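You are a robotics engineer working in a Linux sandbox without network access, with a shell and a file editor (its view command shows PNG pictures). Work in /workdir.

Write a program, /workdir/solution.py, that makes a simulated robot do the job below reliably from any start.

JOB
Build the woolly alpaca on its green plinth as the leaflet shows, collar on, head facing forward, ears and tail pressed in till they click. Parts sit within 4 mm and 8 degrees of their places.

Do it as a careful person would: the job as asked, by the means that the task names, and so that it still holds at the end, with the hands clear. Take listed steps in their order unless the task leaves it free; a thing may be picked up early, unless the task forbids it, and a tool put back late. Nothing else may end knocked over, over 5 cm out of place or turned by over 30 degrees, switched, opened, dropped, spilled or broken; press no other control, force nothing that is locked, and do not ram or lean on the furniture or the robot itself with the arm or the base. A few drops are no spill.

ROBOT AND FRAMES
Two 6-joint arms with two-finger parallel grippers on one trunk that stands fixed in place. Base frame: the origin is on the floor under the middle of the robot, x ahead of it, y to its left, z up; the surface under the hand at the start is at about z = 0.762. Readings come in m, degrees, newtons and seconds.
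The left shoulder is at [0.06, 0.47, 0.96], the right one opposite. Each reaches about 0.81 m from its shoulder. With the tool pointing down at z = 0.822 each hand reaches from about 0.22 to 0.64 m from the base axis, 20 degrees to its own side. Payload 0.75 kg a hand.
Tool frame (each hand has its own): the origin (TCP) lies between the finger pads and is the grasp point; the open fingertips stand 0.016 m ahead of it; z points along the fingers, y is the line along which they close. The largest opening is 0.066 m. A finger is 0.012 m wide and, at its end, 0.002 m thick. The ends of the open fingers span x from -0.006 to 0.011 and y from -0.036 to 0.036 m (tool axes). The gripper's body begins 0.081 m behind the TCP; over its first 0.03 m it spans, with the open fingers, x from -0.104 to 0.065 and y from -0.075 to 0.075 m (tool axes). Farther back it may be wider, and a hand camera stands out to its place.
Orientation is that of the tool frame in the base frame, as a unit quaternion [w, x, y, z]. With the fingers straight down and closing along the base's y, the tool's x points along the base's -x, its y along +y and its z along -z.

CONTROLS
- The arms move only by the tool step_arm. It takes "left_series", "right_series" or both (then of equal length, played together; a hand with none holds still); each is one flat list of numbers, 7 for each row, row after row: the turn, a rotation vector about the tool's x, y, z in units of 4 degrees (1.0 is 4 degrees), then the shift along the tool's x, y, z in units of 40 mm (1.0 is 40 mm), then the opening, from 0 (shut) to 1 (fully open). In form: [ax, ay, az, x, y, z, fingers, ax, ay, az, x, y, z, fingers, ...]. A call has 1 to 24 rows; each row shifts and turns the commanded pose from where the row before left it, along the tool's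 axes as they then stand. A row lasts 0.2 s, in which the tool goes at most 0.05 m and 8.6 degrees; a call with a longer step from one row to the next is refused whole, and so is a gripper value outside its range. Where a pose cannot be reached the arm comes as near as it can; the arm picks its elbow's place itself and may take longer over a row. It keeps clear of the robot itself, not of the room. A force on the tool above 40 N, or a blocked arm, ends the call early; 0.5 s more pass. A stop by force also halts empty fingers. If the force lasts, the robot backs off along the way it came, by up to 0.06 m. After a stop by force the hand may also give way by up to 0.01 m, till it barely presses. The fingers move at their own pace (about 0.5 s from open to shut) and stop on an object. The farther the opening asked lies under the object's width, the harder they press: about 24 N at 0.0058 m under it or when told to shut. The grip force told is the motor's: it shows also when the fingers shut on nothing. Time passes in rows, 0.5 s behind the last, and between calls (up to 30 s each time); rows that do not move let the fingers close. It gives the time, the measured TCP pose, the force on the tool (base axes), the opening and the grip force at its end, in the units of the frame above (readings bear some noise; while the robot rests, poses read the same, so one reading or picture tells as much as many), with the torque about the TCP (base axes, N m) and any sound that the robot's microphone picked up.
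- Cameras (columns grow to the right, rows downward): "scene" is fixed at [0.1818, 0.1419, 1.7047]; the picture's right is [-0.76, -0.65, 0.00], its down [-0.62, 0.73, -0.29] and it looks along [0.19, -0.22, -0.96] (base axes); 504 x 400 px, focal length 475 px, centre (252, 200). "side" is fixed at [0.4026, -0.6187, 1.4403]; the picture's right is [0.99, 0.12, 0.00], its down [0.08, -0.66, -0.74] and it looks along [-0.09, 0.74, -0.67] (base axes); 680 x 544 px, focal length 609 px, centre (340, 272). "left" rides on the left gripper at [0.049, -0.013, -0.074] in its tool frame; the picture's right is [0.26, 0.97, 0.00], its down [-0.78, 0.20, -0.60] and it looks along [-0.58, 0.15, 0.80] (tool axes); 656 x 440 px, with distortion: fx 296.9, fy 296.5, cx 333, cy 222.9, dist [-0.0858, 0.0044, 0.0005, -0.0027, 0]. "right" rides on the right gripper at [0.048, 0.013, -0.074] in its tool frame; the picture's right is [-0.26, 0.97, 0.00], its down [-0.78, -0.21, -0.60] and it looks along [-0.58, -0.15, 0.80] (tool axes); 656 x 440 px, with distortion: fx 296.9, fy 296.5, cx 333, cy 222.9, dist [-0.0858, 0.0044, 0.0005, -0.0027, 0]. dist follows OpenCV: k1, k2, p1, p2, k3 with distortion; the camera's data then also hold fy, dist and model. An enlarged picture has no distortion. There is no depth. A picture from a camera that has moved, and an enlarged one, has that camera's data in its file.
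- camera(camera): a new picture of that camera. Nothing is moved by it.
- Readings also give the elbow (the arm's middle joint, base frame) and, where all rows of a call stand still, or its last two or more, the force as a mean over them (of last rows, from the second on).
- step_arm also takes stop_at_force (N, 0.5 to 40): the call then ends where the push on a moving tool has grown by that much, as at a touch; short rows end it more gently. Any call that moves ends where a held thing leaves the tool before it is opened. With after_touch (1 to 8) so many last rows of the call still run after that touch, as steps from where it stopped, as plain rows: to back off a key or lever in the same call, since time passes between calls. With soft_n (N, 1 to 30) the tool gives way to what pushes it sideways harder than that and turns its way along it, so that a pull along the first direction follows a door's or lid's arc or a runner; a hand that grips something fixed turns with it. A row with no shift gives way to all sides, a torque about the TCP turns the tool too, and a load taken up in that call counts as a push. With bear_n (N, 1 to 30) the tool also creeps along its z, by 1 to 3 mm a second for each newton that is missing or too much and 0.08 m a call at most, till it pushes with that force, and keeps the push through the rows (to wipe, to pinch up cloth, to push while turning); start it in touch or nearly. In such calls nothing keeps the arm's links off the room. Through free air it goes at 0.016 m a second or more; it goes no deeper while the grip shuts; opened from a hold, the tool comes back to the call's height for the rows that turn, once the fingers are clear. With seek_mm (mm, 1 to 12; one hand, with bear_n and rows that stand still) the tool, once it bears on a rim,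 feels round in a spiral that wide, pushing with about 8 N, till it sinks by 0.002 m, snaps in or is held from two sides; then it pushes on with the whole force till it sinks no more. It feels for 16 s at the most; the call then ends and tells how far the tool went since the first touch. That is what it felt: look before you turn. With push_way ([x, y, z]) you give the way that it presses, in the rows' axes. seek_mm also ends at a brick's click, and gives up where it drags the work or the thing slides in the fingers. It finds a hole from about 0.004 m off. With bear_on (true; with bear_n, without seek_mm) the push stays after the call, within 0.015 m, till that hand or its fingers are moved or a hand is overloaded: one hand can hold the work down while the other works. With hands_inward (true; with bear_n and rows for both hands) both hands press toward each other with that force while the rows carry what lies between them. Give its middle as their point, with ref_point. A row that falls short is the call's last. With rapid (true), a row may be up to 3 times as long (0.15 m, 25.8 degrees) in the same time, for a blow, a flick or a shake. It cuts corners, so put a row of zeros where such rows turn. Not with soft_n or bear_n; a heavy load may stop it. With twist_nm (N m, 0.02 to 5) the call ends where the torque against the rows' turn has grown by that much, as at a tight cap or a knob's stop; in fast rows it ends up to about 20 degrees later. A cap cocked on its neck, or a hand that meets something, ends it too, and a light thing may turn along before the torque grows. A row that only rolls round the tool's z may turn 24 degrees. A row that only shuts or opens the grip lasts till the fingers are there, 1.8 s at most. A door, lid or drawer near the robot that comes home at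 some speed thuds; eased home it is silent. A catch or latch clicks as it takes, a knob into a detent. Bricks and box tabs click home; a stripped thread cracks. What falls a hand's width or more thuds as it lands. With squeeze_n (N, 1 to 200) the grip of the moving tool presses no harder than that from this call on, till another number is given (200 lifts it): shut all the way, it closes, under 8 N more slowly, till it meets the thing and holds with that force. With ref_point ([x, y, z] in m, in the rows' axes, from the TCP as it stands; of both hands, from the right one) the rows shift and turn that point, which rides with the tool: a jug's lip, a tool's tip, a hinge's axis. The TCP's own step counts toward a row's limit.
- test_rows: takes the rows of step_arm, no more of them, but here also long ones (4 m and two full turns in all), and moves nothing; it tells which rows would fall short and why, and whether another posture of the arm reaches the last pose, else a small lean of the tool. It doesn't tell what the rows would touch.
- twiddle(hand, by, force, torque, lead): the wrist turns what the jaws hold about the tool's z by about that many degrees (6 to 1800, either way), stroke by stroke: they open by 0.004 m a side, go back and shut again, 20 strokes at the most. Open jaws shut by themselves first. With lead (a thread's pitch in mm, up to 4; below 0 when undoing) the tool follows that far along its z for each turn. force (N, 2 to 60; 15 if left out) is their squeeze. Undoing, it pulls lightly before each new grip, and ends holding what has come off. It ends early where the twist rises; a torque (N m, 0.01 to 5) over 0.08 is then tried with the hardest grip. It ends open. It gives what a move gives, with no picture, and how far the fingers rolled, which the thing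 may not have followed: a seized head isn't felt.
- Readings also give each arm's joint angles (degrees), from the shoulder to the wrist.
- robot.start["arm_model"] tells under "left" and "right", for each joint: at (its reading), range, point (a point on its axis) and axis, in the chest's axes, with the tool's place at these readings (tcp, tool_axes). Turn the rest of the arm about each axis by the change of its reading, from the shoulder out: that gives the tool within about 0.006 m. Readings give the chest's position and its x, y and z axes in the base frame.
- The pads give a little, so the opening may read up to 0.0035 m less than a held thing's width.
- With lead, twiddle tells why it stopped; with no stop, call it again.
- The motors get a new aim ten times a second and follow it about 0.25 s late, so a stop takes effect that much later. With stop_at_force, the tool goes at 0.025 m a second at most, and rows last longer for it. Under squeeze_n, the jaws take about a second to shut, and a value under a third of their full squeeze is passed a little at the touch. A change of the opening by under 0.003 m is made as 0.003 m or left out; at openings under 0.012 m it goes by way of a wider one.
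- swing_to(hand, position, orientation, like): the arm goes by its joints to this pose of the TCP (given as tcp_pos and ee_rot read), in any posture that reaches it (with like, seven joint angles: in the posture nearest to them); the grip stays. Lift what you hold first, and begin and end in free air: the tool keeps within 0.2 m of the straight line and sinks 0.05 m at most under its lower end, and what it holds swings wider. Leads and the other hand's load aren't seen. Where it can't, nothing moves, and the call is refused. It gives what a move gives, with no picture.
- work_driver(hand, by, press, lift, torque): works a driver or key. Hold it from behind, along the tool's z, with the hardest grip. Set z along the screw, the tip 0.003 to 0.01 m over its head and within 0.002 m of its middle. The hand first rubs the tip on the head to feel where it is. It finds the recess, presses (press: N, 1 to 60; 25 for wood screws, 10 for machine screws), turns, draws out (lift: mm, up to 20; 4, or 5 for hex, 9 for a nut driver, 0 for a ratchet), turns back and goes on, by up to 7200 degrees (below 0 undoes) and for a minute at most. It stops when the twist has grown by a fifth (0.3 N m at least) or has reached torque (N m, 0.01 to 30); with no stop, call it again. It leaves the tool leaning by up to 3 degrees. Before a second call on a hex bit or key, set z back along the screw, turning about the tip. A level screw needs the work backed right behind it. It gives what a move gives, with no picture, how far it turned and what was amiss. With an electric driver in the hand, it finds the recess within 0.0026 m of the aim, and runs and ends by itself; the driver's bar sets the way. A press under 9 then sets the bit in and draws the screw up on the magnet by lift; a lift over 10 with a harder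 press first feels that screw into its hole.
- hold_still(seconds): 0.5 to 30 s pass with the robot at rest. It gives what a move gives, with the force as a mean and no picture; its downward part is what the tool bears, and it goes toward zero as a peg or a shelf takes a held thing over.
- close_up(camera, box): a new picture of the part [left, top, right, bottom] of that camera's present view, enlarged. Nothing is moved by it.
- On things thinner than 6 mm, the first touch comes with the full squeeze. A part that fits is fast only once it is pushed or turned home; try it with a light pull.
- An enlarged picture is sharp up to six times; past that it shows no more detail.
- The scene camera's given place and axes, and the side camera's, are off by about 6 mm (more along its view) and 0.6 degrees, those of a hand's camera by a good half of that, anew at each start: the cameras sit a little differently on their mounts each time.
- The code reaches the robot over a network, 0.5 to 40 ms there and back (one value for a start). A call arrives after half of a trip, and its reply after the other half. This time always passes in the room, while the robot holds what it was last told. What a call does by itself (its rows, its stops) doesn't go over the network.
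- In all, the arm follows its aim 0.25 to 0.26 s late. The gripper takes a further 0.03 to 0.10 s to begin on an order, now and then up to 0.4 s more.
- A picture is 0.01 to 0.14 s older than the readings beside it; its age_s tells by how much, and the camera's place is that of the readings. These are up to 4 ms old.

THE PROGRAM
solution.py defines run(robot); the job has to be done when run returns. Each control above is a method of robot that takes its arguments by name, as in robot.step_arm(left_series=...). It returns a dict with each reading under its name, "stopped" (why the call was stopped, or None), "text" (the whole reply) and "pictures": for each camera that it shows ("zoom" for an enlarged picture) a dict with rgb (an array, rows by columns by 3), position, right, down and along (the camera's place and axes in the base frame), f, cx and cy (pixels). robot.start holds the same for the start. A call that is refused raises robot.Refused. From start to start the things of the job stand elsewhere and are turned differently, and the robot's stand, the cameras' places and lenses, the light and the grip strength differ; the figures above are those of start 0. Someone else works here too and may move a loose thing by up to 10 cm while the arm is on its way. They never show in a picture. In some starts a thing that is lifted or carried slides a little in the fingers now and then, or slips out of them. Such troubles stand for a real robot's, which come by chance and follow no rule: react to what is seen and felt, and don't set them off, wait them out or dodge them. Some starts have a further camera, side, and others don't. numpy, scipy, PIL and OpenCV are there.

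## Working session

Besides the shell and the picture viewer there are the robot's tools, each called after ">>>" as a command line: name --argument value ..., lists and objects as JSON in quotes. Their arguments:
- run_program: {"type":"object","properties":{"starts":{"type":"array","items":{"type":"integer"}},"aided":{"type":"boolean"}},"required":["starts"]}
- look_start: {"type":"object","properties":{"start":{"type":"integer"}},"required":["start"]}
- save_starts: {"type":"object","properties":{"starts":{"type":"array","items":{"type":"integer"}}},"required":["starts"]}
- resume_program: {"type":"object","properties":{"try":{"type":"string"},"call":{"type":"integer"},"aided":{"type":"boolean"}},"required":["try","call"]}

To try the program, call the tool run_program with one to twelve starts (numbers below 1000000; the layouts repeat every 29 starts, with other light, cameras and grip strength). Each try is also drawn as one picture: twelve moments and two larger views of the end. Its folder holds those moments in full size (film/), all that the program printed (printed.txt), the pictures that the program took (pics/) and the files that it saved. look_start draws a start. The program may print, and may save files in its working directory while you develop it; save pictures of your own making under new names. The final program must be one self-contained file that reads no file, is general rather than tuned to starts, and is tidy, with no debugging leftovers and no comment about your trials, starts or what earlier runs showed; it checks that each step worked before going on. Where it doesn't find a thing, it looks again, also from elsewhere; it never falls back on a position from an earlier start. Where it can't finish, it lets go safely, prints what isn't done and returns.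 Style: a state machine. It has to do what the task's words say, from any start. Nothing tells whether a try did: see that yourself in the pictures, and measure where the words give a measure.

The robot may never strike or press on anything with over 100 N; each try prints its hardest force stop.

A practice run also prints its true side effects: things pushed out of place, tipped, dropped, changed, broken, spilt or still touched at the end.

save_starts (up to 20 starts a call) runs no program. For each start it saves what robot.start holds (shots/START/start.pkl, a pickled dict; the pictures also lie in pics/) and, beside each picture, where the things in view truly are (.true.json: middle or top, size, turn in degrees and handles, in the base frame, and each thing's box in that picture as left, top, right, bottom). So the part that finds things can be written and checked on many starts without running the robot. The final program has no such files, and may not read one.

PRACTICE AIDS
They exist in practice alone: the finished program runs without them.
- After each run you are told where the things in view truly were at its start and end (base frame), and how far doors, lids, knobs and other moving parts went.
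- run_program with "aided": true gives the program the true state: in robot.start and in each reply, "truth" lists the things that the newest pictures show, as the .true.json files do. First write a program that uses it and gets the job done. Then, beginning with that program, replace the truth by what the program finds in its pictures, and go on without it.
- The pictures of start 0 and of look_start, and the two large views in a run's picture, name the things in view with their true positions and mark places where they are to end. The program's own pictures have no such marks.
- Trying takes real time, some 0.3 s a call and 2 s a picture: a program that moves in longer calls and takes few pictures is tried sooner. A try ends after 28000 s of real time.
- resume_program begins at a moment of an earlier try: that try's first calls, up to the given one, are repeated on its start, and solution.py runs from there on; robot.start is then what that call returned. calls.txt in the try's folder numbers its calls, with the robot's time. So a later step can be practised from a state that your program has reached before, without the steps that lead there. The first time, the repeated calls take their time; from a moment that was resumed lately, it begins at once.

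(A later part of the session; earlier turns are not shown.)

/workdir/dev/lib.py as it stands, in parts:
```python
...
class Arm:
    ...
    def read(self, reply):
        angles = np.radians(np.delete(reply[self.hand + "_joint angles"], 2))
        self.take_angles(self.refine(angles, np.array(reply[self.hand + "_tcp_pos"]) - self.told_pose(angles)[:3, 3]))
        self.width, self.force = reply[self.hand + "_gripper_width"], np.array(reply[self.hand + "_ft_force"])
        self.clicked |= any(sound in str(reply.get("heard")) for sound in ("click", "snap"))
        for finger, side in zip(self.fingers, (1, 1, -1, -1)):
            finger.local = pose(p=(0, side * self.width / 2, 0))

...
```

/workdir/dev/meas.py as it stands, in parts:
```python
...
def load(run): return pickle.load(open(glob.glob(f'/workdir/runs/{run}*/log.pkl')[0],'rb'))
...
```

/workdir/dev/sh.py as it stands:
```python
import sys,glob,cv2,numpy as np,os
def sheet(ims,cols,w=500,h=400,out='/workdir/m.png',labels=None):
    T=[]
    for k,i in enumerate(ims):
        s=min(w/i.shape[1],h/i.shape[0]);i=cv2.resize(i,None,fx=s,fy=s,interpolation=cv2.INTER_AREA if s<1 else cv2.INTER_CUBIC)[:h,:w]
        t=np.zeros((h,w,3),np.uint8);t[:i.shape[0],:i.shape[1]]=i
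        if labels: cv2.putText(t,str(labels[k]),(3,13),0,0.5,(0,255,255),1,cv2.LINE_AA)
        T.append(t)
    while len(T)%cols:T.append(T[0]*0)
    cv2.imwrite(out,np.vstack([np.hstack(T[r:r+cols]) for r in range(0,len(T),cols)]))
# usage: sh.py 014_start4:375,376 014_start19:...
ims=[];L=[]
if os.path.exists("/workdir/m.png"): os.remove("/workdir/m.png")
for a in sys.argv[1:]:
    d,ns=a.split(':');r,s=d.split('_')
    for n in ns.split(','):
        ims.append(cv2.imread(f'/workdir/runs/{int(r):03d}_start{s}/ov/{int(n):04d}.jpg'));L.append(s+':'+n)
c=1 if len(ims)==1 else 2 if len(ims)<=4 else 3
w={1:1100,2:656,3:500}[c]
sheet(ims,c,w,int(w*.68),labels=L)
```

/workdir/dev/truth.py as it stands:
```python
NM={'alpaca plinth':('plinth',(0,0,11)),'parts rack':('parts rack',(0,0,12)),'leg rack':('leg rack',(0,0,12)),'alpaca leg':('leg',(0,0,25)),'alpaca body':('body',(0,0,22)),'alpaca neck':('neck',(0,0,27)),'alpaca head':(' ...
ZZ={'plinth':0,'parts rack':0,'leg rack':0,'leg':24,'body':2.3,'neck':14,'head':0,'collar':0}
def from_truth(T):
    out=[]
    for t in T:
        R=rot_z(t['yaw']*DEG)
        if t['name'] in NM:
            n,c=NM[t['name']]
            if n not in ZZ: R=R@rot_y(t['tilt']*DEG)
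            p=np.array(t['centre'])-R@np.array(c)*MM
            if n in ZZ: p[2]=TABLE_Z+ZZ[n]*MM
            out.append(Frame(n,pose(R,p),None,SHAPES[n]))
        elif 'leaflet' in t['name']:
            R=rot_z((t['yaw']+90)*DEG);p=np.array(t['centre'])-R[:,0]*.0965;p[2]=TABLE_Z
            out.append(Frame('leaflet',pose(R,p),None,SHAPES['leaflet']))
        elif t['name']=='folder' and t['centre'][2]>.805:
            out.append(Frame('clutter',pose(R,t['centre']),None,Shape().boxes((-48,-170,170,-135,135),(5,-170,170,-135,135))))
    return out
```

```bash
cd /workdir && awk -F'[][]' '$2>=95 && $2<=160' runs/018_start11/trace.txt | cut -c1-200
```

```text
[95]   n 0 [ 0.  -0.2  5. ] -> [-0.1 -0.2  0.8 -0.   0.2 -0.1] F [ 4.  5. -4.] h 13.0
[96]   n 0 [-0.1 -0.2  5. ] -> [ 0.   0.2 -0.7 -0.  -0.   0. ] F [ 6.  5. -4.] h 18.7
[98] study [98] *leg=0.86 [-0.2  1.1  0.1  0.   0.7 -0. ] 0.1s
[98] == CARRY
[99] travel left [ 64.  36.  65. -16.  49.  30.] err [ 0.1 -0.1  0.2 -0.   0.2 -0.1] 0.1s
[101] travel right [ 40.  17. 121.  -5. -18.  -2.] err [ 0.1 -0.  -0.   1.5 -0.  -1.3] 1.7s
[101] == ALIGN
[103] study [102, 103] *leg=0.83 [-0.4  0.2  0.  -0.  -0.  -0. ] [ 0.6  0.6  0.5 -0.1 -0.   0. ] 0.1s
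[104]   n None [ -1.3   0.2 -12. ] -> [ 0.4 -0.4  1.   0.1 -0.1 -0.2] F [ 0. -0.  2.] h 67.9
[105]   n None [  0.4  -0.4 -12. ] -> [-0.2  1.   0.2  0.2 -0.  -0.2] F [-0.  1.  2.] h 55.7
[106]   n None [ -0.2   1.  -12. ] -> [-0.3  1.6  0.7 -0.1 -0.6  0.5] F [-1. -2.  2.] h 43.0
[107]   n None [ -0.3   1.6 -12. ] -> [ 0.3 -0.2 -0.7  0.2  0.1 -0.4] F [2. 0. 1.] h 31.7
[108]   n None [ 0.3 -0.2 -9.7] -> [-0.5 -0.4  0.4 -0.4  0.1  0.1] F [-1.  0.  2.] h 21.6
[108] settle True 5 [ -1.3   0.2 -58.8] -> [-0.5 -0.4  0.4 -0.4  0.1  0.1]
[110] study [109, 110] *plinth=0.95 *leg=0.80 [-0.1  0.1  0.   0.  -0.  -0. ] [ 0.   0.3 -0.3 -0.2  0.1  0.1] 0.1s
[111]   n None [-0.3 -0.2 -3.3] -> [-1.3 -0.1  0.3 -0.3  0.2  0.2] F [ 0. -0.  2.] h 17.7
[112]   n None [-1.3 -0.1  0.3] -> [-0.8 -0.2 -0.3  0.   0.2 -0.1] F [ 2.  2. -3.] h 18.3
[113]   n None [-0.8 -0.2 -0.3] -> [ 0.4  0.1  0.6  0.1 -0.2 -0.1] F [-0.  1. -1.] h 17.4
[113] settle True 3 [-0.3 -0.2 -3.3] -> [ 0.4  0.1  0.6  0.1 -0.2 -0.1]
[113] == INSERT
[114]   n 0.01 [ 0.4  0.1 -2.2] -> [ 0.  -1.3 -0.6 -0.4  0.1 -0.2] F [-1. -1.  2.] h 15.8
[115]   n 0.01 [ 0.  -1.3 -2.2] -> [ 0.4 -1.2 -0.3 -0.2 -0.  -0.3] F [-1. -1.  2.] h 13.9
[116]   n 0.01 [ 0.4 -1.2 -2.2] -> [-0.2 -0.8 -1.3 -0.2  0.1 -0.1] F [-1. -1.  3.] h 13.0
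[117]   n 0.01 [-0.2 -0.8 -2.2] -> [-0.7 -0.9 -1.7 -0.3  0.2 -0.1] F [-2. -1.  5.] h 12.5
[118]   n 0.81 [-0.7 -0.9 -2.2] -> [-0.4 -0.4  1.1 -0.3 -0.  -0.2] F [-1.  1.  1.] h 9.2
[119]   n 0.01 [-0.4 -0.4 -4. ] -> [ 0.1  0.1  0.5 -0.3 -0.1 -0.2] F [-2. -1.  3.] h 4.7
[120]   n 0.01 [ 0.1  0.1 -4. ] -> [ 0.3 -0.3 -0.9 -0.4 -0.1 -0.2] F [ 0. -1.  2.] h 1.6
[121]   n 0.01 [ 0.3 -0.3 -2.6] -> [ 0.  -0.2 -1.  -0.3  0.1 -0.3] F [-1. -1.  2.] h 0.0
[121] == RELEASE
[122] grip 23.70 23.20
[123]   n 0 [0. 0. 7.] -> [ 0.4 -0.3  0.1  0.3 -0.3 -0.2] F [ 0.  0. -3.]
[124]   n 0 [ 0.4 -0.3  7. ] -> [ 0.2 -1.  -0.8  0.1 -0.4 -0.2] F [ 1.  1. -3.]
[125] == CHECK
[127] study [126, 127]  [-0.5 -0.4  0.  -0.   0.  -0.4] [-0.8 -0.4  0.  -0.   0.  -0.4] 0.1s
[127] RESULT leg False [ 0.  0. -0.] 0.00 click False misses 0
[127] == SURVEY
[141] study [141] *plinth=0.90 *body=0.91 *leg rack=0.86 *parts rack=0.87 *head=0.96 *collar=0.86 *neck=0.87 *tail=0.66 *ear=0.74 *ear=0.65 [-0.8  0.5  0.   0.   0.   0.8] [ 0.2  0.3  0.   0.   0.  -0
[141] socket leg True
[141] == CHOOSE
[141] PLAN leg right to leg [-40.  13.  22.] tilt 60 open 36 w 14 0.2s
[141] == REACH
[142] travel right [ 40.  23. 122.  -5. -24.  -1.] err [ 0.1 -0.3  0.2  0.1  0.3  0. ] 0.0s
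[143] study [143] *plinth=0.96 *leg=0.86 [ 0. -0.  0.  0. -0. -0.] [ 0.9  0.7 -0.3  1.1 -1.3 -0.5] 0.4s
[144]   n None [  2.2   0.6 -12. ] -> [ 0.6  0.7  1.2  0.3 -0.3 -0.1] F [ 1. -0.  2.]
[145]   n None [  0.6   0.7 -12. ] -> [ 0.2  0.9  0.6 -0.1  0.1  0.2] F [-2. -2.  2.]
[146]   n None [ 0.2  0.9 -7.5] -> [-0.6  0.2  0.2 -0.1  0.1  0.2] F [-2. -2.  2.]
[146] settle True 3 [  2.2   0.6 -33.3] -> [-0.6  0.2  0.2 -0.1  0.1  0.2]
[147] study [147] *plinth=0.96 *leg=0.86 [-0.  0.  0.  0.  0.  0.] [-0.2 -0.1 -0.2 -0.2  0.5 -2.5] 0.0s
[148]   n None [ 0.2  0.1 -6.5] -> [-0.1 -0.4  0.1 -0.1 -0.  -0.3] F [-3. -1.  2.]
[148] settle True 1 [ 0.2  0.1 -6.5] -> [-0.1 -0.4  0.1 -0.1 -0.  -0.3]
[149]   n 0 [-0.1 -0.4 -4. ] -> [ 0.2  0.3  1.3 -0.  -0.2 -0.2] F [-0. -0.  3.]
[149] settle True 1 [-0.1 -0.4 -5.9] -> [ 0.2  0.3 -0.6 -0.  -0.2 -0.2]
[149] == TAKE
[150] grip 0.00 12.20
[150] == INSERT
[150] == RELEASE
[151] grip 23.70 23.20
[152]   n 0 [0. 0. 7.] -> [-0.3 -0.2  1.8 -0.1 -0.   0. ] F [ 2.  2. -4.]
[153]   n 0 [-0.3 -0.2  7. ] -> [-0.5 -0.1 -1.2 -0.2  0.1  0.1] F [ 3.  2. -4.]
[154] == CHECK
[155] study [155]  [-1.  -0.3  0.  -0.  -0.  -0.7] [-1.5 -0.4  0.   0.2  0.1 -0.6] 0.0s
[155] RESULT leg False [ 0.1  0.  -0. ] 0.27 click False misses 0
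[155] == SURVEY
```

```bash
cd /workdir && python3 dev/sh.py 18_11:126,127,155,143; awk -F'[][]' '$2>=515 && $2<=715' runs/018_start12/trace.txt | cut -c1-170 | awk '!/^\[[0-9]+\]   n None/'
```

```text
[515]   n 0 [ 0.7 -0.5  3.3] -> [-0.4  0.1  0.5 -0.3 -0.   0. ] F [-3.  4. -0.] h 13.5
[515] settle True 2 [-0.  -0.   4.7] -> [-0.4  0.1  0.5 -0.3 -0.   0. ]
[515] == ALIGN
[517] study [516, 517] *ear=0.89 [-0. -0.  0. -0. -0.  0.] [-0.4 -0.4 -0.1 -0.4 -0.2 -0.1] 0.0s
[524] settle True 7 [0.4 0.3 3.4] -> [ 0.2 -0.8 -1.   0.2  0.   0.4]
[526] study [525, 526] *ear=0.92 [-0. -0.  0. -0. -0.  0.] [ 0.  -0.1 -0.2 -0.2 -0.1 -0. ] 0.0s
[531] settle True 5 [ 0.6 -0.5 -5. ] -> [ 0.2  0.2  0.6  0.1 -0.1  0.7]
[531] == INSERT
[532]   n 0.01 [ 0.2  0.2 -2.2] -> [ 1.3  0.1  0.8 -0.2 -0.4  0.9] F [-0. -0. -3.] h 9.4
[533]   n 0.01 [ 1.3  0.1 -2.2] -> [-1.5 -0.2 -2.3  0.2 -0.1 -0.1] F [ 5. -9.  1.] h 9.5
[534]   n 0.81 [-1.5 -0.2 -2.2] -> [ 0.4  0.2 -1.   0.2 -0.2  0.3] F [ 4. -8.  0.] h 8.4
[535]   n 0.01 [ 0.4  0.2 -2.2] -> [-0.8 -0.  -5.1  0.2  0.1  0.2] F [-1.  0.  1.] h 11.3
[536]   n 0.81 [-0.8 -0.  -2.2] -> [ 0.3 -1.   1.6  0.1 -0.4 -0.2] F [ 6. -9.  1.] h 7.5
[537]   n 0.01 [ 0.3 -1.  -2.2] -> [-0.3 -1.  -1.6  0.2 -0.2 -0.2] F [  6. -10.   1.] h 6.9
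[538]   n 0.01 [-0.3 -1.  -2.2] -> [ 0.4 -0.  -1.6  0.1 -0.2  0.3] F [-3.  7. -1.] h 6.3
[539]   n 0.01 [ 0.4 -0.  -2.2] -> [-0.1  0.5 -0.7  0.2 -0.2  0.3] F [-2.  3.  1.] h 4.8
[540]   n 0.01 [-0.1  0.5 -4. ] -> [-0.6 -0.4 -0.5 -0.1 -0.   0.2] F [ 2. -3. -1.] h 1.3
[541]   n 0.01 [-0.6 -0.4 -2.3] -> [-0.8 -0.2 -2.3  0.3 -0.2 -0.3] F [ 6. -9. -0.] h 1.3
[542]   n 0.81 [-0.8 -0.2 -2.3] -> [-0.  -0.9 -5.9  0.1 -0.1  0. ] F [-2.  2. -2.] h 4.9
[543]   n 1.61 [-0.  -0.9 -4. ] -> [-1.1  1.2 -0.7  0.1  0.   0.2] F [-0.  2.  0.] h 1.6
[544]   n 0.01 [-1.1  1.2 -2.6] -> [-0.6  0.2 -2.4  0.2  0.  -0. ] F [  5. -11.   1.] h 1.4
[545]   n 0.81 [-0.6  0.2 -2.4] -> [-0.2  0.4 -2.4  0.4  0.2  0.1] F [  5. -10.   2.] h 1.4
[546]   n 1.61 [-0.2  0.4 -2.4] -> [-0.2  0.4 -2.3  0.1 -0.   0.1] F [-4.  8.  1.] h 1.3
[546] == PRESS
[547] grip 22.40 22.70
[548]   n 0 [0. 0. 8.] -> [ 0.3 -0.  -1.1 -0.   0.   0. ] F [-4.  7. -2.] h 3.7
[549]   n 0 [ 0.3 -0.   6.1] -> [ 0.4  0.4 -0.6  0.1 -0.1  0.2] F [-4.  6. -1.] h 10.3
[550]   n 0 [0.1 0.2 1.4] -> [-0.2  1.1 -0.1 -0.4 -0.1  0.2] F [-1.  2. -1.] h 11.8
[551]   n 0 [-0.2  1.1 -0.1] -> [-0.5 -0.1  1.8 -0.6 -0.5 -0.3] F [-1.  2. -2.] h 10.0
[552]   n 0 [-0.5 -0.1  1.8] -> [ 0.3 -0.4 -0.6 -0.1  0.   0.1] F [  3. -10.   1.] h 12.4
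[552] settle True 3 [0.1 0.2 1.4] -> [ 0.3 -0.4 -0.6 -0.1  0.   0.1]
[553] grip 0.00 0.00
[554] grip 22.40 22.10
[555]   n 0 [ -1.3  -2.5 -11.7] -> [-1.2  0.2 -5.1  0.6  0.3  0.3] F [-4.  7. -2.] h 13.7
[556]   n 0 [-1.2  0.2 -5.1] -> [ 0.2 -0.2  0.1 -0.1 -0.2  0.6] F [-1.  1.  1.] h 8.6
[556] settle True 2 [ -1.3  -2.5 -11.7] -> [ 0.2 -0.2  0.1 -0.1 -0.2  0.6]
[557] grip 0.00 9.80
[558]   n 6 [-0.2  0.4 -1. ] -> [ 0.3 -1.6 -1.8 -0.2 -0.3 -0. ] F [-3.  5.  0.] h 2.1
[559]   n 11 [ 0.3 -1.6 -1. ] -> [ 0.  -1.5 -0.6 -0.  -0.2 -0. ] F [ 3. -5.  8.] h 1.7
[560] REPLY snap None
[560]   n 15 [ 0.  -1.5 -1. ] -> [-1.1 -2.5  0.3 -0.2 -0.3  0.2] F [-2.  5. 14.] h 0.4
[561]   n 0 [-1.1 -2.5  0. ] -> [-1.6  1.2 -0.5  0.2  0.2  0.1] F [-4.  6.  1.] h 0.9
[561] == RELEASE
[562] grip 22.40 22.40
[563]   n 0 [0. 0. 7.] -> [ 0.5  0.2 -0.9  0.   0.1  0.2] F [-3.  6. -1.]
[563] HALTED out of reach
[563] == RECOVER
[564]   n 0 [0. 0. 6.] -> [  0.3  -0.  -14.2   1.2   0.6   0. ] F [-1.  2.  1.]
[565] == SURVEY
[578] study [578] *plinth=0.94 *leg rack=0.95 *parts rack=0.79 *ear=0.71 [-0.1 -0.1 -0.   0.   0.   0. ] [-0.1 -0.   0.  -0.2  0.  -0. ] 0.5s
[578] == CHOOSE
[578] PLAN ear right to ear [-5. 10. 32.] tilt 75 open 34 w 12 0.1s
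[578] == REACH
[579] travel right [ 35.  -1. 131. -24. -28.  18.] err [-0.   0.1 -0.3 -0.5 -0.3  0.3] 0.1s
[580] study [580] *ear=0.90 [-0. -0. -0.  0.  0.  0.] [-0.  -0.   0.1 -0.3 -0.3  0. ] 0.0s
[582] settle True 2 [  0.   -1.4 -22.7] -> [ 1.1  0.9 -0.2  0.4 -0.5 -0.2]
[583] study [583] *ear=0.92 [-0. -0. -0. -0. -0.  0.] [ 0.1 -0.  -0.2 -0.3  0.3  0.1] 0.0s
[584] settle True 1 [ 1.7  0.8 -6.2] -> [ 0.8 -0.3  0.6  0.4 -0.5 -0.4]
[585]   n 0 [ 0.8 -0.3 -4. ] -> [-1.1  1.1 -0.1 -0.2  0.1  0.3] F [ 0. -0.  2.]
[586]   n 0 [-1.1  1.1 -1.5] -> [-0.4 -0.1 -0.7 -0.1 -0.   0.4] F [-0. -0. -1.]
[586] settle True 2 [ 0.8 -0.3 -5.4] -> [-0.4 -0.1 -0.7 -0.1 -0.   0.4]
[586] == TAKE
[587] grip 0.00 10.40
[587] == INSERT
[587] == PRESS
[588] grip 22.40 22.40
[589]   n 0 [0. 0. 8.] -> [ 0.1  0.  -0.8 -0.3  0.2  0.1] F [ 1.  2. -3.] h 7.4
[590]   n 0 [0.1 0.  5.3] -> [ 0.  -0.1  0.4 -0.1 -0.  -0.2] F [ 1.  0. -5.] h 12.3
[591]   n 0 [0.6 0.1 2.4] -> [-0.3  0.1  1.1  0.1 -0.1 -0.1] F [-0. -1.  0.] h 13.6
[591] settle True 1 [0.6 0.1 2.4] -> [-0.3  0.1  1.1  0.1 -0.1 -0.1]
[592] grip 0.00 8.70
[593]   n 6 [-0.3  0.4 -1. ] -> [-0.8  0.6 -1.2 -0.2 -0.2  0.3] F [1. 1. 3.] h 0.3
[594]   n 11 [-0.8  0.6 -1. ] -> [-0.   0.6 -0.7  0.1 -0.1 -0.1] F [-0.  0. 12.] h -0.0
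[595]   n 15 [-0.   0.6 -1. ] -> [-0.4  0.8 -0.8 -0.  -0.2 -0.1] F [ 1.  1. 17.] h -0.2
[596]   n 18 [-0.4  0.8 -1. ] -> [-1.   1.  -0.6 -0.3 -0.3 -0.1] F [ 0.  0. 22.] h -0.6
[597]   n 21 [-1.  1. -1.] -> [-1.9  1.5 -1.  -0.1 -0.2  0.4] F [ 4.  0. 21.] h -0.6
[598]   n 24 [-1.9  1.5 -1. ] -> [-0.5  1.7 -0.8  0.2 -0.3 -0. ] F [ 4.  2. 24.] h -0.8
[599]   n 27 [-0.5  1.7 -1. ] -> [-0.7  2.  -0.9  0.2 -0.3  0.1] F [ 2.  1. 29.] h -0.9
[600]   n 30 [-0.7  2.  -1. ] -> [-0.9  2.5 -1.1  0.3 -0.2  0.1] F [ 3.  2. 32.] h -0.9
[601]   n 0 [-0.9  2.5  0. ] -> [ 0.1  0.4 -0.8  0.3  0.3 -0. ] F [-1.  0.  0.] h -0.0
[601] == RELEASE
[602] grip 22.40 22.70
[603]   n 0 [0. 0. 7.] -> [-0.4  0.1  1.3 -0.1  0.1  0.1] F [ 2.  1. -3.]
[604]   n 0 [-0.4  0.1  7. ] -> [-0.2 -0.3 -0.6  0.  -0.1 -0.1] F [-0. -0. -3.]
[605] == CHECK
[606] study [606] *ear=0.93 [-0.6 -0.8  0.   0.  -0.  -0.4] [-0.9 -1.   1.   0.  -0.8 -0.3] 0.0s
[606] RESULT ear False [0.1 0.1 1. ] 0.83 click False misses 0
[606] == CHOOSE
[606] PLAN ear right to ear [-5. 10. 32.] tilt 75 open 34 w 12 0.1s
[606] == REACH
[607] travel right [ 35.  -1. 131. -23. -28.  16.] err [-0.2  0.1 -0.2  0.1  0.3  0. ] 0.0s
[608] study [608] *ear=0.90 [ 0.4  0.1  0.  -0.  -0.   0.3] [ 0.5  0.3 -0.7 -0.2  0.4  0.1] 0.0s
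[610] settle True 2 [ -1.    1.6 -21.5] -> [-0.2  0.   0.5 -0.1 -0.2 -0.1]
[611] study [611] *ear=0.90 [-0.5  0.  -0.  -0.   0.   0.4] [ 0.1  0.1 -0.3 -0.3  0.4  0.7] 0.0s
[612] settle True 1 [ 0.6  0.4 -5.8] -> [-0.2 -0.5  0.8  0.2  0.1  0.4]
[613]   n 0 [-0.2 -0.5 -4. ] -> [-0.6 -0.6 -0.4 -0.2 -0.2  0.1] F [0. 1. 2.]
[614]   n 0 [-0.6 -0.6 -1.7] -> [-0.5  1.1 -0.   0.2 -0.3 -0.6] F [-2. -0. -1.]
[615]   n 0 [-0.5  1.1 -0. ] -> [-1.   1.3 -0.3  0.  -0.4 -0.4] F [ 1. -1. -1.]
[616]   n 0 [-1.   1.3 -0.3] -> [-0.7  0.6 -0.5  0.  -0.3 -0.4] F [-0. -0. -1.]
[616] settle True 4 [-0.2 -0.5 -5.2] -> [-0.7  0.6 -0.5  0.  -0.3 -0.4]
[616] == TAKE
[617] grip 0.00 10.60
[617] == INSERT
[617] == PRESS
[618] grip 22.40 22.70
[619]   n 0 [0. 0. 8.] -> [ 1.8 -2.   0.2 -0.1 -0.1 -0.4] F [ 1. -0. -3.] h 8.0
[620]   n 0 [ 1.8 -2.   4.4] -> [ 0.6 -0.6 -0.3 -0.1  0.4 -0. ] F [ 2.  1. -3.] h 12.6
[621]   n 0 [ 0.5 -0.6  1.7] -> [ 0.3 -0.3 -0.5 -0.1  0.3 -0. ] F [ 1.  1. -3.] h 14.8
[621] settle True 1 [ 0.5 -0.6  1.7] -> [ 0.3 -0.3 -0.5 -0.1  0.3 -0. ]
[622] grip 0.00 8.10
[623]   n 6 [-0.4  0.2 -1. ] -> [ 0.3  0.  -0.6  0.2 -0.4 -0.2] F [1. 1. 4.] h -0.3
[624]   n 11 [ 0.3  0.  -1. ] -> [-0.4  1.  -0.6  0.1 -0.3  0.3] F [2. 2. 9.] h -0.8
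[625]   n 15 [-0.4  1.  -1. ] -> [-0.4  0.5 -0.7  0.  -0.2  0.1] F [ 1.  2. 18.] h -1.0
[626]   n 18 [-0.4  0.5 -1. ] -> [-0.5  0.7 -0.9  0.1 -0.1  0.1] F [ 3.  2. 18.] h -1.1
[627]   n 21 [-0.5  0.7 -1. ] -> [-0.9  1.3 -0.9 -0.1 -0.2  0.1] F [-0.  2. 22.] h -1.2
[628]   n 24 [-0.9  1.3 -1. ] -> [-1.7  2.9 -0.7  0.3 -0.1  0.7] F [ 3.  1. 26.] h -1.5
[629]   n 27 [-1.7  2.9 -1. ] -> [-1.   2.4 -1.   0.2 -0.2  0.5] F [ 1.  2. 30.] h -1.5
[630]   n 30 [-1.   2.4 -1. ] -> [-0.9  2.9 -0.7  0.4 -0.2  0.2] F [ 2.  0. 32.] h -1.8
[631]   n 0 [-0.9  2.9  0. ] -> [-1.7 -1.2 -0.6 -0.2  0.6  0. ] F [-1. -2.  6.] h -1.2
[631] == RELEASE
[632] grip 22.40 22.10
[633]   n 0 [0. 0. 7.] -> [ 0.8 -1.6 -0.2  0.1 -0.3 -0.5] F [-1.  0. -2.]
[634]   n 0 [ 0.8 -1.6  6.8] -> [-0.9 -0.4 -0.7  0.2 -0.   0. ] F [ 2.  1. -4.]
[635] == CHECK
[636] study [636] *ear=0.93 [-0.6 -0.9  0.   0.  -0.  -0.6] [-1.  -1.1  1.   0.2 -0.7 -0.6] 0.0s
[636] RESULT ear False [0.  0.1 1. ] 0.76 click False misses 0
[636] == CHOOSE
[636] PLAN ear right to ear [-5. 10. 32.] tilt 75 open 34 w 12 0.1s
[636] == REACH
[637] travel right [ 35.  -2. 132. -23. -28.  16.] err [ 0.   0.2 -0.1  0.5 -0.3 -0.5] 0.0s
[638] study [638] *ear=0.92 [0.7 1.  0.  0.  0.  0.2] [ 1.   1.  -0.7 -0.2  0.   0.2] 0.0s
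[640] settle True 2 [  0.5   0.7 -21.3] -> [ 0.5  0.4 -0.2  0.1 -0.3  0.1]
[641] study [641] *ear=0.92 [-0.4 -0.2  0.  -0.   0.   0.4] [ 0.1 -0.1 -0.2 -0.6  0.7  0.5] 0.0s
[643] settle True 2 [ 1.2  0.2 -6.4] -> [ 0.7 -0.9  0.2 -0.4 -0.1  0. ]
[644]   n 0 [ 0.7 -0.9 -4. ] -> [ 0.6 -1.2 -1.2 -0.  -0.1 -0.2] F [-2. -0.  0.]
[645]   n 0 [ 0.6 -1.2 -3. ] -> [-0.4 -0.3 -0.2  0.2 -0.3 -0.1] F [-1. -0.  3.]
[645] settle True 2 [ 0.7 -0.9 -5.8] -> [-0.4 -0.3 -0.2  0.2 -0.3 -0.1]
[645] == TAKE
[646] grip 0.00 10.90
[646] == INSERT
[646] == PRESS
[647] grip 22.40 22.70
[648]   n 0 [0. 0. 8.] -> [-0.7 -0.1  0.   0.1 -0.  -0. ] F [ 0. -0. -3.] h 7.8
[649]   n 0 [-0.7 -0.1  4.9] -> [ 0.3 -0.4  2.1 -0.1 -0.2 -0.1] F [ 0.  0. -3.] h 10.6
[650]   n 0 [ 0.3 -0.4  2.1] -> [ 0.9 -0.5  0.9 -0.2 -0.2 -0.2] F [ 1.  1. -3.] h 11.8
[651]   n 0 [ 1.1 -0.6  2.9] -> [-0.8  0.2 -2.  -0.  -0.   0. ] F [ 0.  0. -3.] h 16.7
[652]   n 0 [-0.8  0.2 -2. ] -> [-0.3 -0.9 -1.4  0.  -0.3 -0.3] F [ 0.  0. -0.] h 16.1
[653]   n 0 [-0.3 -0.9 -1.4] -> [-0.1  0.1 -0.2  0.3 -0.5 -0.2] F [ 0.  0. -0.] h 14.9
[653] settle True 3 [ 1.1 -0.6  2.9] -> [-0.1  0.1 -0.2  0.3 -0.5 -0.2]
[654] grip 0.00 8.10
[655]   n 6 [-0.1  0.  -1. ] -> [-0.2  0.3 -0.8  0.7  0.1 -0.2] F [1. 1. 5.] h -0.2
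[656]   n 11 [-0.2  0.3 -1. ] -> [-0.3  0.7 -0.8  0.5 -0.3  0. ] F [0. 1. 9.] h -0.4
[657]   n 15 [-0.3  0.7 -1. ] -> [-0.5  0.8 -0.7  0.2 -0.5  0. ] F [-0.  0. 18.] h -0.6
[658]   n 18 [-0.5  0.8 -1. ] -> [-0.8  0.8 -0.9  0.2 -0.4 -0. ] F [-0.  2. 19.] h -0.7
[659]   n 21 [-0.8  0.8 -1. ] -> [-0.8  2.  -0.9  0.3 -0.5 -0.1] F [ 2.  2. 20.] h -0.9
[660]   n 24 [-0.8  2.  -1. ] -> [-1.   2.4 -0.8  0.3 -0.6  0.1] F [ 0. -0. 26.] h -1.1
[661]   n 27 [-1.   2.4 -1. ] -> [-1.2  2.6 -1.1  0.4 -0.5  0.1] F [ 0.  0. 28.] h -1.0
[662]   n 30 [-1.2  2.6 -1. ] -> [-1.6  3.  -0.8  0.6 -0.3  0.2] F [ 1.  1. 32.] h -1.2
[663]   n 0 [-1.6  3.   0. ] -> [-0.8  0.5 -1.   0.3 -0.2 -0. ] F [-1. -1.  0.] h -0.1
[663] == RELEASE
[664] grip 22.40 22.10
[665]   n 0 [0. 0. 7.] -> [ 0.3 -2.4 -0.8  0.1  0.2 -0.6] F [ 0.  0. -3.]
[666]   n 0 [ 0.3 -2.4  6.2] -> [-0.4  0.4  0.9 -0.4 -0.2  0.4] F [ 1.  1. -2.]
[667] == CHECK
[668] study [668] *ear=0.94 [-0.3 -0.7  0.   0.  -0.  -0.3] [-0.5 -0.8  1.2 -0.  -0.8 -0.3] 0.0s
[668] RESULT ear False [0.1 0.1 1.2] 0.84 click False misses 0
[668] == CHOOSE
[668] PLAN ear right to ear [-5. 10. 32.] tilt 75 open 34 w 12 0.1s
[668] == REACH
[669] travel right [ 35.  -2. 131. -24. -28.  17.] err [-0.1  0.1 -0.3 -0.4  0.3  0.3] 0.0s
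[670] study [670] *ear=0.90 [ 0.4  0.3  0.   0.   0.  -0.1] [ 0.4  0.4 -0.9 -0.1  0.3 -0.2] 0.0s
[672] settle True 2 [ -0.4   0.7 -21.1] -> [-0.7  0.2  0.4 -0.1  0.   0.3]
[673] study [673] *ear=0.92 [-0.4 -0.1 -0.  -0.   0.   0.5] [ 0.1 -0.  -0.2 -0.7  0.8  0.7] 0.0s
[674] settle True 1 [ 0.1  0.5 -5.7] -> [-0.6  0.1  0.8 -0.1  0.  -0.1]
[675]   n 0 [-0.6  0.1 -4. ] -> [-0.8  0.1 -0.2 -0.  -0.4 -0. ] F [1. 0. 2.]
[675] settle True 1 [-0.6  0.1 -5.2] -> [-0.8  0.1 -1.4 -0.  -0.4 -0. ]
[675] == TAKE
[676] grip 0.00 10.90
[676] == INSERT
[676] == PRESS
[677] grip 22.40 22.70
[678]   n 0 [0. 0. 8.] -> [-0.1  0.1 -0.8 -0.   0.1  0.1] F [ 0.  1. -3.] h 8.1
[679]   n 0 [-0.1  0.1  4.2] -> [-0.2  0.1  0.2 -0.2  0.4  0.1] F [ 1. -0. -3.] h 12.1
[680]   n 0 [ 0.7 -0.6  2.2] -> [-0.4 -0.3 -0.2 -0.4  0.1  0.1] F [ 0.  0. -4.] h 14.5
[680] settle True 1 [ 0.7 -0.6  2.2] -> [-0.4 -0.3 -0.2 -0.4  0.1  0.1]
[681] grip 0.00 8.10
[682]   n 6 [-0.6  0.5 -1. ] -> [-0.2  0.5 -0.6  0.5 -0.6 -0.1] F [1. 2. 4.] h -0.3
[683]   n 11 [-0.2  0.5 -1. ] -> [-1.2  0.5 -0.6  0.2 -0.6 -0.1] F [-0. -1. 13.] h -0.7
[684]   n 15 [-1.2  0.5 -1. ] -> [-0.5  0.9 -0.9  0.6 -0.3 -0.5] F [ 1.  2. 17.] h -0.8
[685]   n 18 [-0.5  0.9 -1. ] -> [-0.5  1.3 -0.8  0.1  0.   0.2] F [ 1.  0. 22.] h -1.0
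[686]   n 21 [-0.5  1.3 -1. ] -> [-0.5  1.7 -1.  -0.1  0.   0.4] F [ 1.  0. 23.] h -1.0
[687]   n 24 [-0.5  1.7 -1. ] -> [-0.4  2.  -0.9 -0.2  0.1  0.4] F [ 2.  1. 26.] h -1.0
[688]   n 27 [-0.4  2.  -1. ] -> [-1.3  3.2 -0.8 -0.1  0.4  0.7] F [ 2.  0. 29.] h -1.3
[689]   n 30 [-1.3  3.2 -1. ] -> [-0.2  3.9  1.6  0.1 -0.5  0.5] F [ 2.  0. 30.] h -3.8
[690]   n 0 [-0.2  3.9 -0. ] -> [-0.6  0.1 -0.7 -0.3  0.5  0.2] F [-1. -1.  5.] h -3.1
[690] == RELEASE
[691] grip 22.40 22.40
[692]   n 0 [0. 0. 7.] -> [ 1.4 -2.4  0.4 -0.2 -0.  -0.3] F [ 1.  0. -3.]
[693]   n 0 [ 1.4 -2.4  7. ] -> [-0.5 -0.4 -0.3  0.4  0.2  0.3] F [ 0. -0. -2.]
[694] == CHECK
[695] study [695] *ear=0.94 [-0.6 -0.4  0.   0.  -0.  -0.5] [-1.  -0.6  0.9 -0.1 -0.6 -0.7] 0.0s
[695] RESULT ear True [0.  0.1 0.9] 0.61 click False misses 0
[695] == CHOOSE
[695] PLAN ear right to ear [ -5. -10.  32.] tilt 105 open 34 w 12 0.2s
[695] == REACH
[697] travel right [ 29.  46.  58.  -6.  92. -50.] err [ 0.   0.2 -0.7  0.1  0.1  0.1] 0.4s
[698] study [698] *ear=0.59 [-0.9 -0.6 -1.   4.7 -1.6 -2.1] 0.2s
[698] == SURVEY
[710] study [710] *plinth=0.93 *leg rack=0.96 *parts rack=0.81 [-0.  0.  0.  0. -0. -0.] [-0.1 -0.  -0.   0.   0.  -0. ] 0.1s
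[710] socket ear False
[710] locate ear 3 0.45 False [ 497. -259.  770.] tilt 115
[711] travel right [ 64.   1. 132. -59.  37. 102.] err [-0.2 -0.   0.2 -0.4 -0.2  0.2] 0.0s
[712] study [712]  0.0s
[712] socket ear False
[712] locate ear 3 0.72 True [ 489. -260.  768.] tilt 90
[712] == CHOOSE
[712] PLAN ear right to ear [ -5. -10.  32.] tilt 82 open 34 w 12 0.1s
[712] == REACH
[713] travel right [ 26.  40.  67.   2.  85. -44.] err [ 0.1 -0.2  0.3 -0.2 -0.1  0.4] 0.3s
[714] study [714] *ear=0.69 [10.6 -0.2  0.  -0.1 -0.  12.5] 0.1s
```

View /workdir/m.png

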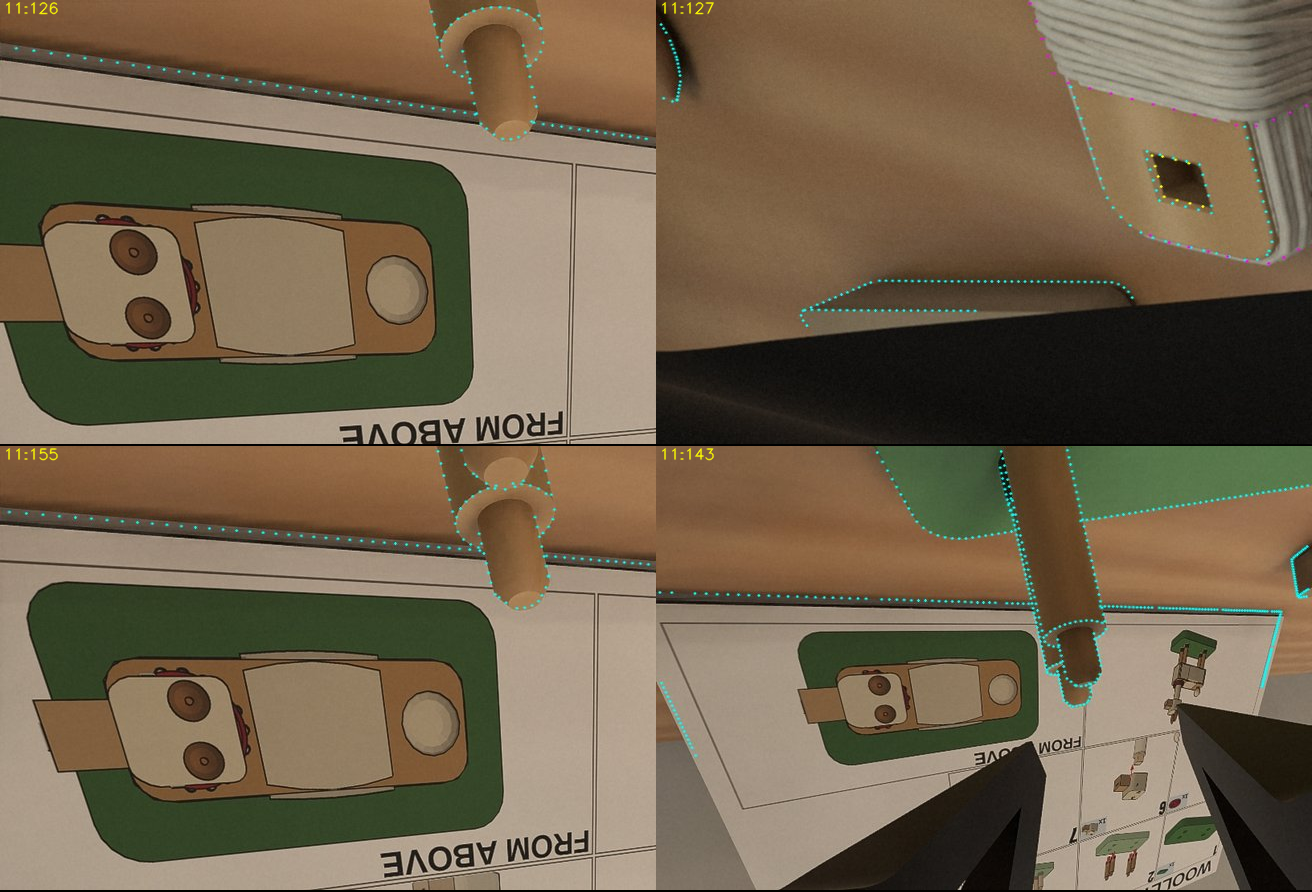

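```bash
cd /workdir && awk -F'[][]' '$2>=465 && $2<=500' runs/018_start12/trace.txt | cut -c1-170 | awk '!/^\[[0-9]+\]   n /'; awk -F'[][]' '$2>=760 && $2<=830' runs/018_start12/trace.txt | cut -c1-220 | awk '!/^\[[0-9]+\]   n /'; awk -F'[][]' '$2>=620 && $2<=650' runs/018_start14/trace.txt | cut -c1-220 ; cat > /tmp/a.py <<'E'
exec(open('/workdir/dev/rs.py').read())
for r,n in (('018_start12',563),('018_start14',625)):
    L=load(r)
    for i in (n-2,n-1):
        nm,k,rep=L[i]
        print(r,i+1,nm,{a:(b if len(str(b))<200 else '...') for a,b in rep.items() if 'joint' in a or 'reach' in a or a in('stopped',)}, {a:len(b)//7 for a,b in k.items()})
E
python3 /tmp/a.py; python3 dev/sh.py 18_12:767,768,769,770 2>&1 | tail -1; ls runs/018_start12/ov | awk '$1>="0760" && $1<="0800"'
```

```text
[467] == CHECK
[469] study [468, 469] *plinth=0.92 *head=0.89 [ 0.2 -0.1  0.  -0.  -0.   0. ] [ 0.2 -1.3 -0.7  0.8  0.   0.1] 0.1s
[469] RESULT head True [ 1.1  0.  -0.7] 0.81 click False misses 0
[469] == CHOOSE
[469] PLAN ear left to ear [-5. 10. 32.] tilt 60 open 34 w 12 1.6s
[469] == REACH
[470] travel left [ 46.  50.  65.  15.  37. 145.] err [-0.  -0.3  0.3 -0.  -0.1 -0.2] 0.3s
[471] study [471] *ear=0.69 [ 0.6 -0.6  0.   0.   0.   0. ] 0.4s
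[473] settle True 2 [  0.4  -1.7 -21.7] -> [ 0.6  0.1  0.3 -0.1  0.   0.5]
[474] study [474] *ear=0.75 [-0.   0.1  0.   0.   0.   0.1] 0.3s
[476] settle True 2 [-0.1 -0.5 -6.1] -> [ 0.9 -0.3  0.4  0.3 -0.3  0.5]
[477] settle True 1 [ 0.9 -0.3 -5.6] -> [ 0.1  0.4 -1.5  0.6 -0.1  0.5]
[477] == TAKE
[478] grip 0.00 10.40
[482] study [482] *ear=0.87 [-0.1 -0.2  1.6  1.1  0.5 -0.4] 0.0s
[482] == CARRY
[483] travel right [ 35. -22. 123.  12.  34. -16.] err [-0.1  0.1 -0.1  0.2 -0.  -0.1] 0.0s
[485] travel left [60. 46. 44. -2. 32. -4.] err [-0.2 -0.5  0.8 -0.3 -0.3  0.1] 0.2s
[485] == ALIGN
[487] study [486, 487] *ear=0.92 [-0.1  0.  -0.  -0.  -0.  -0. ] [-1.4  3.1 -3.9 -5.5 -2.2 -0. ] 0.3s
[488] == CARRY
[489] travel left [60. 58. 17. -3. 52. -4.] err [-0.  -1.5  3.4 -0.2 -1.9  0.1] 0.0s
[489] == ALIGN
[491] study [490, 491] *ear=0.89 [-0.  0.  0. -0. -0. -0.] [ 0.  -0.3 -0.3 -0.3 -0.3 -0. ] 0.0s
[499] settle False 8 [ 0.2 -0.4 -5.3] -> [ 0.7 -1.  11.4 -0.9 -0.3  0.2]
[760] == RELEASE
[761] grip 22.40 22.10
[764] == CHECK
[766] study [765, 766] *ear=0.95 [ 0.3  0.   0.  -0.  -0.  -0.4] [ 0.   0.1  0.6 -0.2  0.2 -0.4] 0.0s
[766] RESULT ear True [ 0.  0. -0.] 0.00 click True misses 0
[766] == CHOOSE
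[766] == INSPECT
[767] travel left [ 56.   6. 109.  22.  17. -29.] err [-0.   0.1 -0.1  0.4 -0.2 -0.7] 0.0s
[769] travel right [ 36. -31. 145.  26.  20. -32.] err [-0.   0.4 -0.   0.4 -0.7 -0.6] 0.0s
[770] study [768, 770] *plinth=0.72 leg rack=0.04 leg=0.23 [-0.2 -0.2 -0.1 -0.  -0.1  0.3] 2.4s
[770] == SURVEY
[783] study [783] *plinth=0.93 *leg rack=0.96 *parts rack=0.81 head=0.19 ear=0.17 ear=0.29 [-0.  0.  0. -0. -0. -0.] [-0. -0. -0.  0.  0. -0.] 0.0s
[783] socket head False
[783] locate head 1 0.39 False [ 423. -168.  959.] tilt 1
[783] locate head 5 0.46 False [ 423. -168.  959.] tilt 1
[784] travel right [ 68.   2. 130. -58.  36. 100.] err [-0.1  0.  -0.1  0.   0.2 -0.1] 0.0s
[785] study [785]  0.0s
[785] socket head False
[785] locate head 1 0.00 False [ 423. -168.  959.] tilt 1
[785] locate head 5 0.00 False [ 423. -168.  959.] tilt 1
[787] travel right [  12.   31.   85.   37.   78. -114.] err [ 0.1 -0.1 -0.  -0.1 -0.3  0.1] 0.1s
[788] study [788] leg rack=0.23 0.0s
[788] socket head False
[788] locate head 1 0.00 False [ 423. -168.  959.] tilt 1
[788] locate head 5 0.00 False [ 423. -168.  959.] tilt 1
[789] travel left [ 59.  37.  66.   4.  58. -10.] err [ 0.1 -0.1  0.1  0.1  0.1 -0. ] 0.0s
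[790] study [790]  0.0s
[790] socket head False
[790] locate head 1 0.00 False [ 423. -168.  959.] tilt 1
[790] locate head 5 0.00 False [ 423. -168.  959.] tilt 1
[791] travel right [30. 16. 95.  3. 70. -6.] err [-0.1 -0.   0.3  0.1 -0.5 -0.2] 0.0s
[792] study [792]  0.0s
[792] socket head False
[792] locate head 1 0.00 False [ 423. -168.  959.] tilt 1
[792] locate head 5 0.00 False [ 423. -168.  959.] tilt 1
[793] travel right [ 34.  46.  44.  -1.  93. -73.] err [ 0.   0.   0.1 -0.3 -0.   0.3] 0.0s
[794] study [794]  0.0s
[794] socket head False
[794] locate head 1 0.00 False [ 423. -168.  959.] tilt 1
[794] locate head 5 0.00 False [ 423. -168.  959.] tilt 1
[795] travel left [65. 53. 37.  4. 72. -9.] err [-0.1  0.2 -0.1 -0.   0.   0.2] 0.0s
[796] study [796]  0.0s
[796] socket head False
[796] locate head 1 0.00 False [ 423. -168.  959.] tilt 1
[796] locate head 5 0.00 False [ 423. -168.  959.] tilt 1
[797] travel right [ 21.   6. 109.   3.  66.  -7.] err [ 0.2  0.  -0.2  0.1  0.2 -0.3] 0.0s
[798] study [798]  0.0s
[798] socket head False
[798] locate head 1 0.00 False [ 423. -168.  959.] tilt 1
[798] locate head 5 0.00 False [ 423. -168.  959.] tilt 1
[799] travel left [ 59.  37.  66.   4.  58. -10.] err [ 0.   0.1 -0.2  0.3  0.1 -0.1] 0.0s
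[800] study [800]  0.0s
[800] socket head False
[800] locate head 1 0.00 False [ 423. -168.  959.] tilt 1
[800] locate head 5 0.00 False [ 423. -168.  959.] tilt 1
[801] travel right [25. 29. 75.  3. 77. -5.] err [-0.2 -0.1  0.  -0.2 -0.1  0.3] 0.0s
[802] study [802]  0.0s
[802] socket head False
[802] locate head 1 0.00 False [ 423. -168.  959.] tilt 1
[802] locate head 5 0.00 False [ 423. -168.  959.] tilt 1
[803] travel left [ 36.  44.  66.  39.  55. -78.] err [-0.   0.1  0.2  0.1 -0.1  0.1] 0.0s
[804] study [804]  0.0s
[804] socket head False
[804] locate head 1 0.00 False [ 423. -168.  959.] tilt 1
[804] locate head 5 0.00 False [ 423. -168.  959.] tilt 1
[805] travel right [ 21.   6. 109.   3.  66.  -7.] err [-0.2  0.1  0.1 -0.   0.1 -0.2] 0.0s
[806] study [806]  0.0s
[806] socket head False
[806] locate head 1 0.00 False [ 423. -168.  959.] tilt 1
[806] locate head 5 0.00 False [ 423. -168.  959.] tilt 1
[807] travel left [ 67.  46.  62.   9.  33. -15.] err [ 0.2 -0.  -0.  -0.1  0.3  0. ] 0.1s
[808] study [808]  0.0s
[808] socket head False
[808] locate head 1 0.00 False [ 423. -168.  959.] tilt 1
[808] locate head 5 0.00 False [ 423. -168.  959.] tilt 1
[810] travel right [ 58.  11. 109. -15.  45.  51.] err [-0.1  0.   0.   0.1  0.  -0. ] 0.0s
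[811] study [811]  0.0s
[811] socket head False
[811] locate head 1 0.00 False [ 423. -168.  959.] tilt 1
[811] locate head 5 0.00 False [ 423. -168.  959.] tilt 1
[812] travel left [50. 27. 77.  3. 74. 28.] err [-0.1  0.1 -0.3  0.1  0.3 -0. ] 0.0s
[813] study [813] plinth=0.40 0.0s
[813] socket head False
[813] locate head 1 0.00 False [ 423. -168.  959.] tilt 1
[813] locate head 5 0.00 False [ 423. -168.  959.] tilt 1
[813] == CHOOSE
[813] == SURVEY
[826] study [826] *plinth=0.91 *leg rack=0.96 *parts rack=0.80 neck=0.39 [ 0.  0.  0. -0. -0. -0.] [-0.  0. -0.  0.  0.  0.] 0.0s
[826] socket head False
[826] locate head 1 0.46 False [ 423. -168.  959.] tilt 1
[826] locate head 5 0.46 False [ 423. -168.  959.] tilt 1
[827] travel right [ 68.   2. 130. -58.  36. 100.] err [ 0.4  0.1 -0.2 -0.2  0.7  0.2] 0.0s
[828] study [828]  0.0s
[828] socket head False
[828] locate head 1 0.00 False [ 423. -168.  959.] tilt 1
[828] locate head 5 0.00 False [ 423. -168.  959.] tilt 1
[830] travel right [  12.   31.   85.   37.   78. -114.] err [ 0.1 -0.  -0.2 -0.1  0.1  0.2] 0.1s
[620]   n 0 [ 0.2 -0.7  7. ] -> [-1.5 -0.1 -0.5 -0.1  0.3 -0.3] F [ 0. -1. -3.]
[621]   n 0 [-1.5 -0.1  1.4] -> [-0.2  1.   1.   0.1 -0.1  0.1] F [ 2. -3. -2.]
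[622] == CHECK
[624] study [623, 624] *ear=0.95 [ 0.9 -0.1  0.   0.   0.   0.6] [ 0.5 -0.3  0.4  0.4  0.2  0.6] 0.1s
[624] RESULT ear True [-0. -0. -0.] 0.00 click True misses 0
[624] == CHOOSE
[624] == INSPECT
[625] HALTED out of reach
[625] == RECOVER
[626]   n 0 [0. 0. 6.] -> [ 0.  -1.6 -3.8  0.7  0.6  0.1] F [-1. -1. -1.]
[627]   n 0 [ 0.  -1.6  2.2] -> [-1.2  2.6 -5.2  1.3  1.   0.6] F [-1.  0. -1.]
[628] == SURVEY
[642] study [642] *plinth=0.97 *leg rack=0.88 *parts rack=0.79 [-0. -0. -0.  0.  0.  0.] [-0.1  0.  -0.   0.   0.   0. ] 0.1s
[642] == CHOOSE
[642] == INSPECT
[643] travel left [ 38.  -8. 125.  31.  19. -30.] err [ 0.6 -0.5  0.3 -2.5  0.3  2.5] 0.0s
[645] travel right [ 45.   2. 114.  23.  18. -26.] err [ 0.2 -0.7  0.8 -0.9 -0.1  1.2] 0.0s
[646] study [644, 646] *plinth=0.88 [ 0.  -0.  -0.   0.  -0.  -0.1] 0.2s
[648] END wall 1076.25 cpu 90.57 clock 691.20 MB 217
018_start12 562 step_arm {'stopped': None, 'left_joint angles': [60.6, 57.0, 0.0, 23.8, -4.6, 47.5, -1.8], 'right_joint angles': [34.5, -22.5, 0.0, 123.5, 12.1, 33.5, -15.8], "left joints allow a turn about the tool's z of": [170.0, -170.0]} {'left_series': 1}
018_start12 563 step_arm {'stopped': None, 'left_joint angles': [60.6, 58.1, 0.0, 20.1, -4.4, 50.1, -2.2], 'right_joint angles': [34.5, -22.5, 0.0, 123.5, 12.1, 33.5, -15.8], "left joints allow a turn about the tool's z of": [170.0, -170.0]} {'left_series': 1}
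018_start14 624 close_up {'stopped': None} {'camera': 0, 'box': 0}
018_start14 625 step_arm {'stopped': None, 'left_joint angles': [42.9, 2.0, 0.0, 115.2, 56.7, -0.5, -50.2], 'left hand out of reach, approached as far as the arm can': "row 5 (row 5: the arm can't take that pose from this posture; short by 0.021 m and 4.0 degrees)", 'right_joint angles': [39.1, 25.0, 0.0, 65.5, 31.4, 55.6, -45.1], "left joints allow a turn about the tool's z of": [210.0, -340.0]} {'left_series': 8}
AttributeError: 'NoneType' object has no attribute 'shape'
0765.jpg
0765.pkl
0766.jpg
0768.jpg
0768.pkl
0770.jpg
0783.jpg
0783.pkl
0785.jpg
0785.pkl
0788.jpg
0788.pkl
0790.jpg
0790.pkl
0792.jpg
0792.pkl
0794.jpg
0794.pkl
0796.jpg
0796.pkl
0798.jpg
0798.pkl
```

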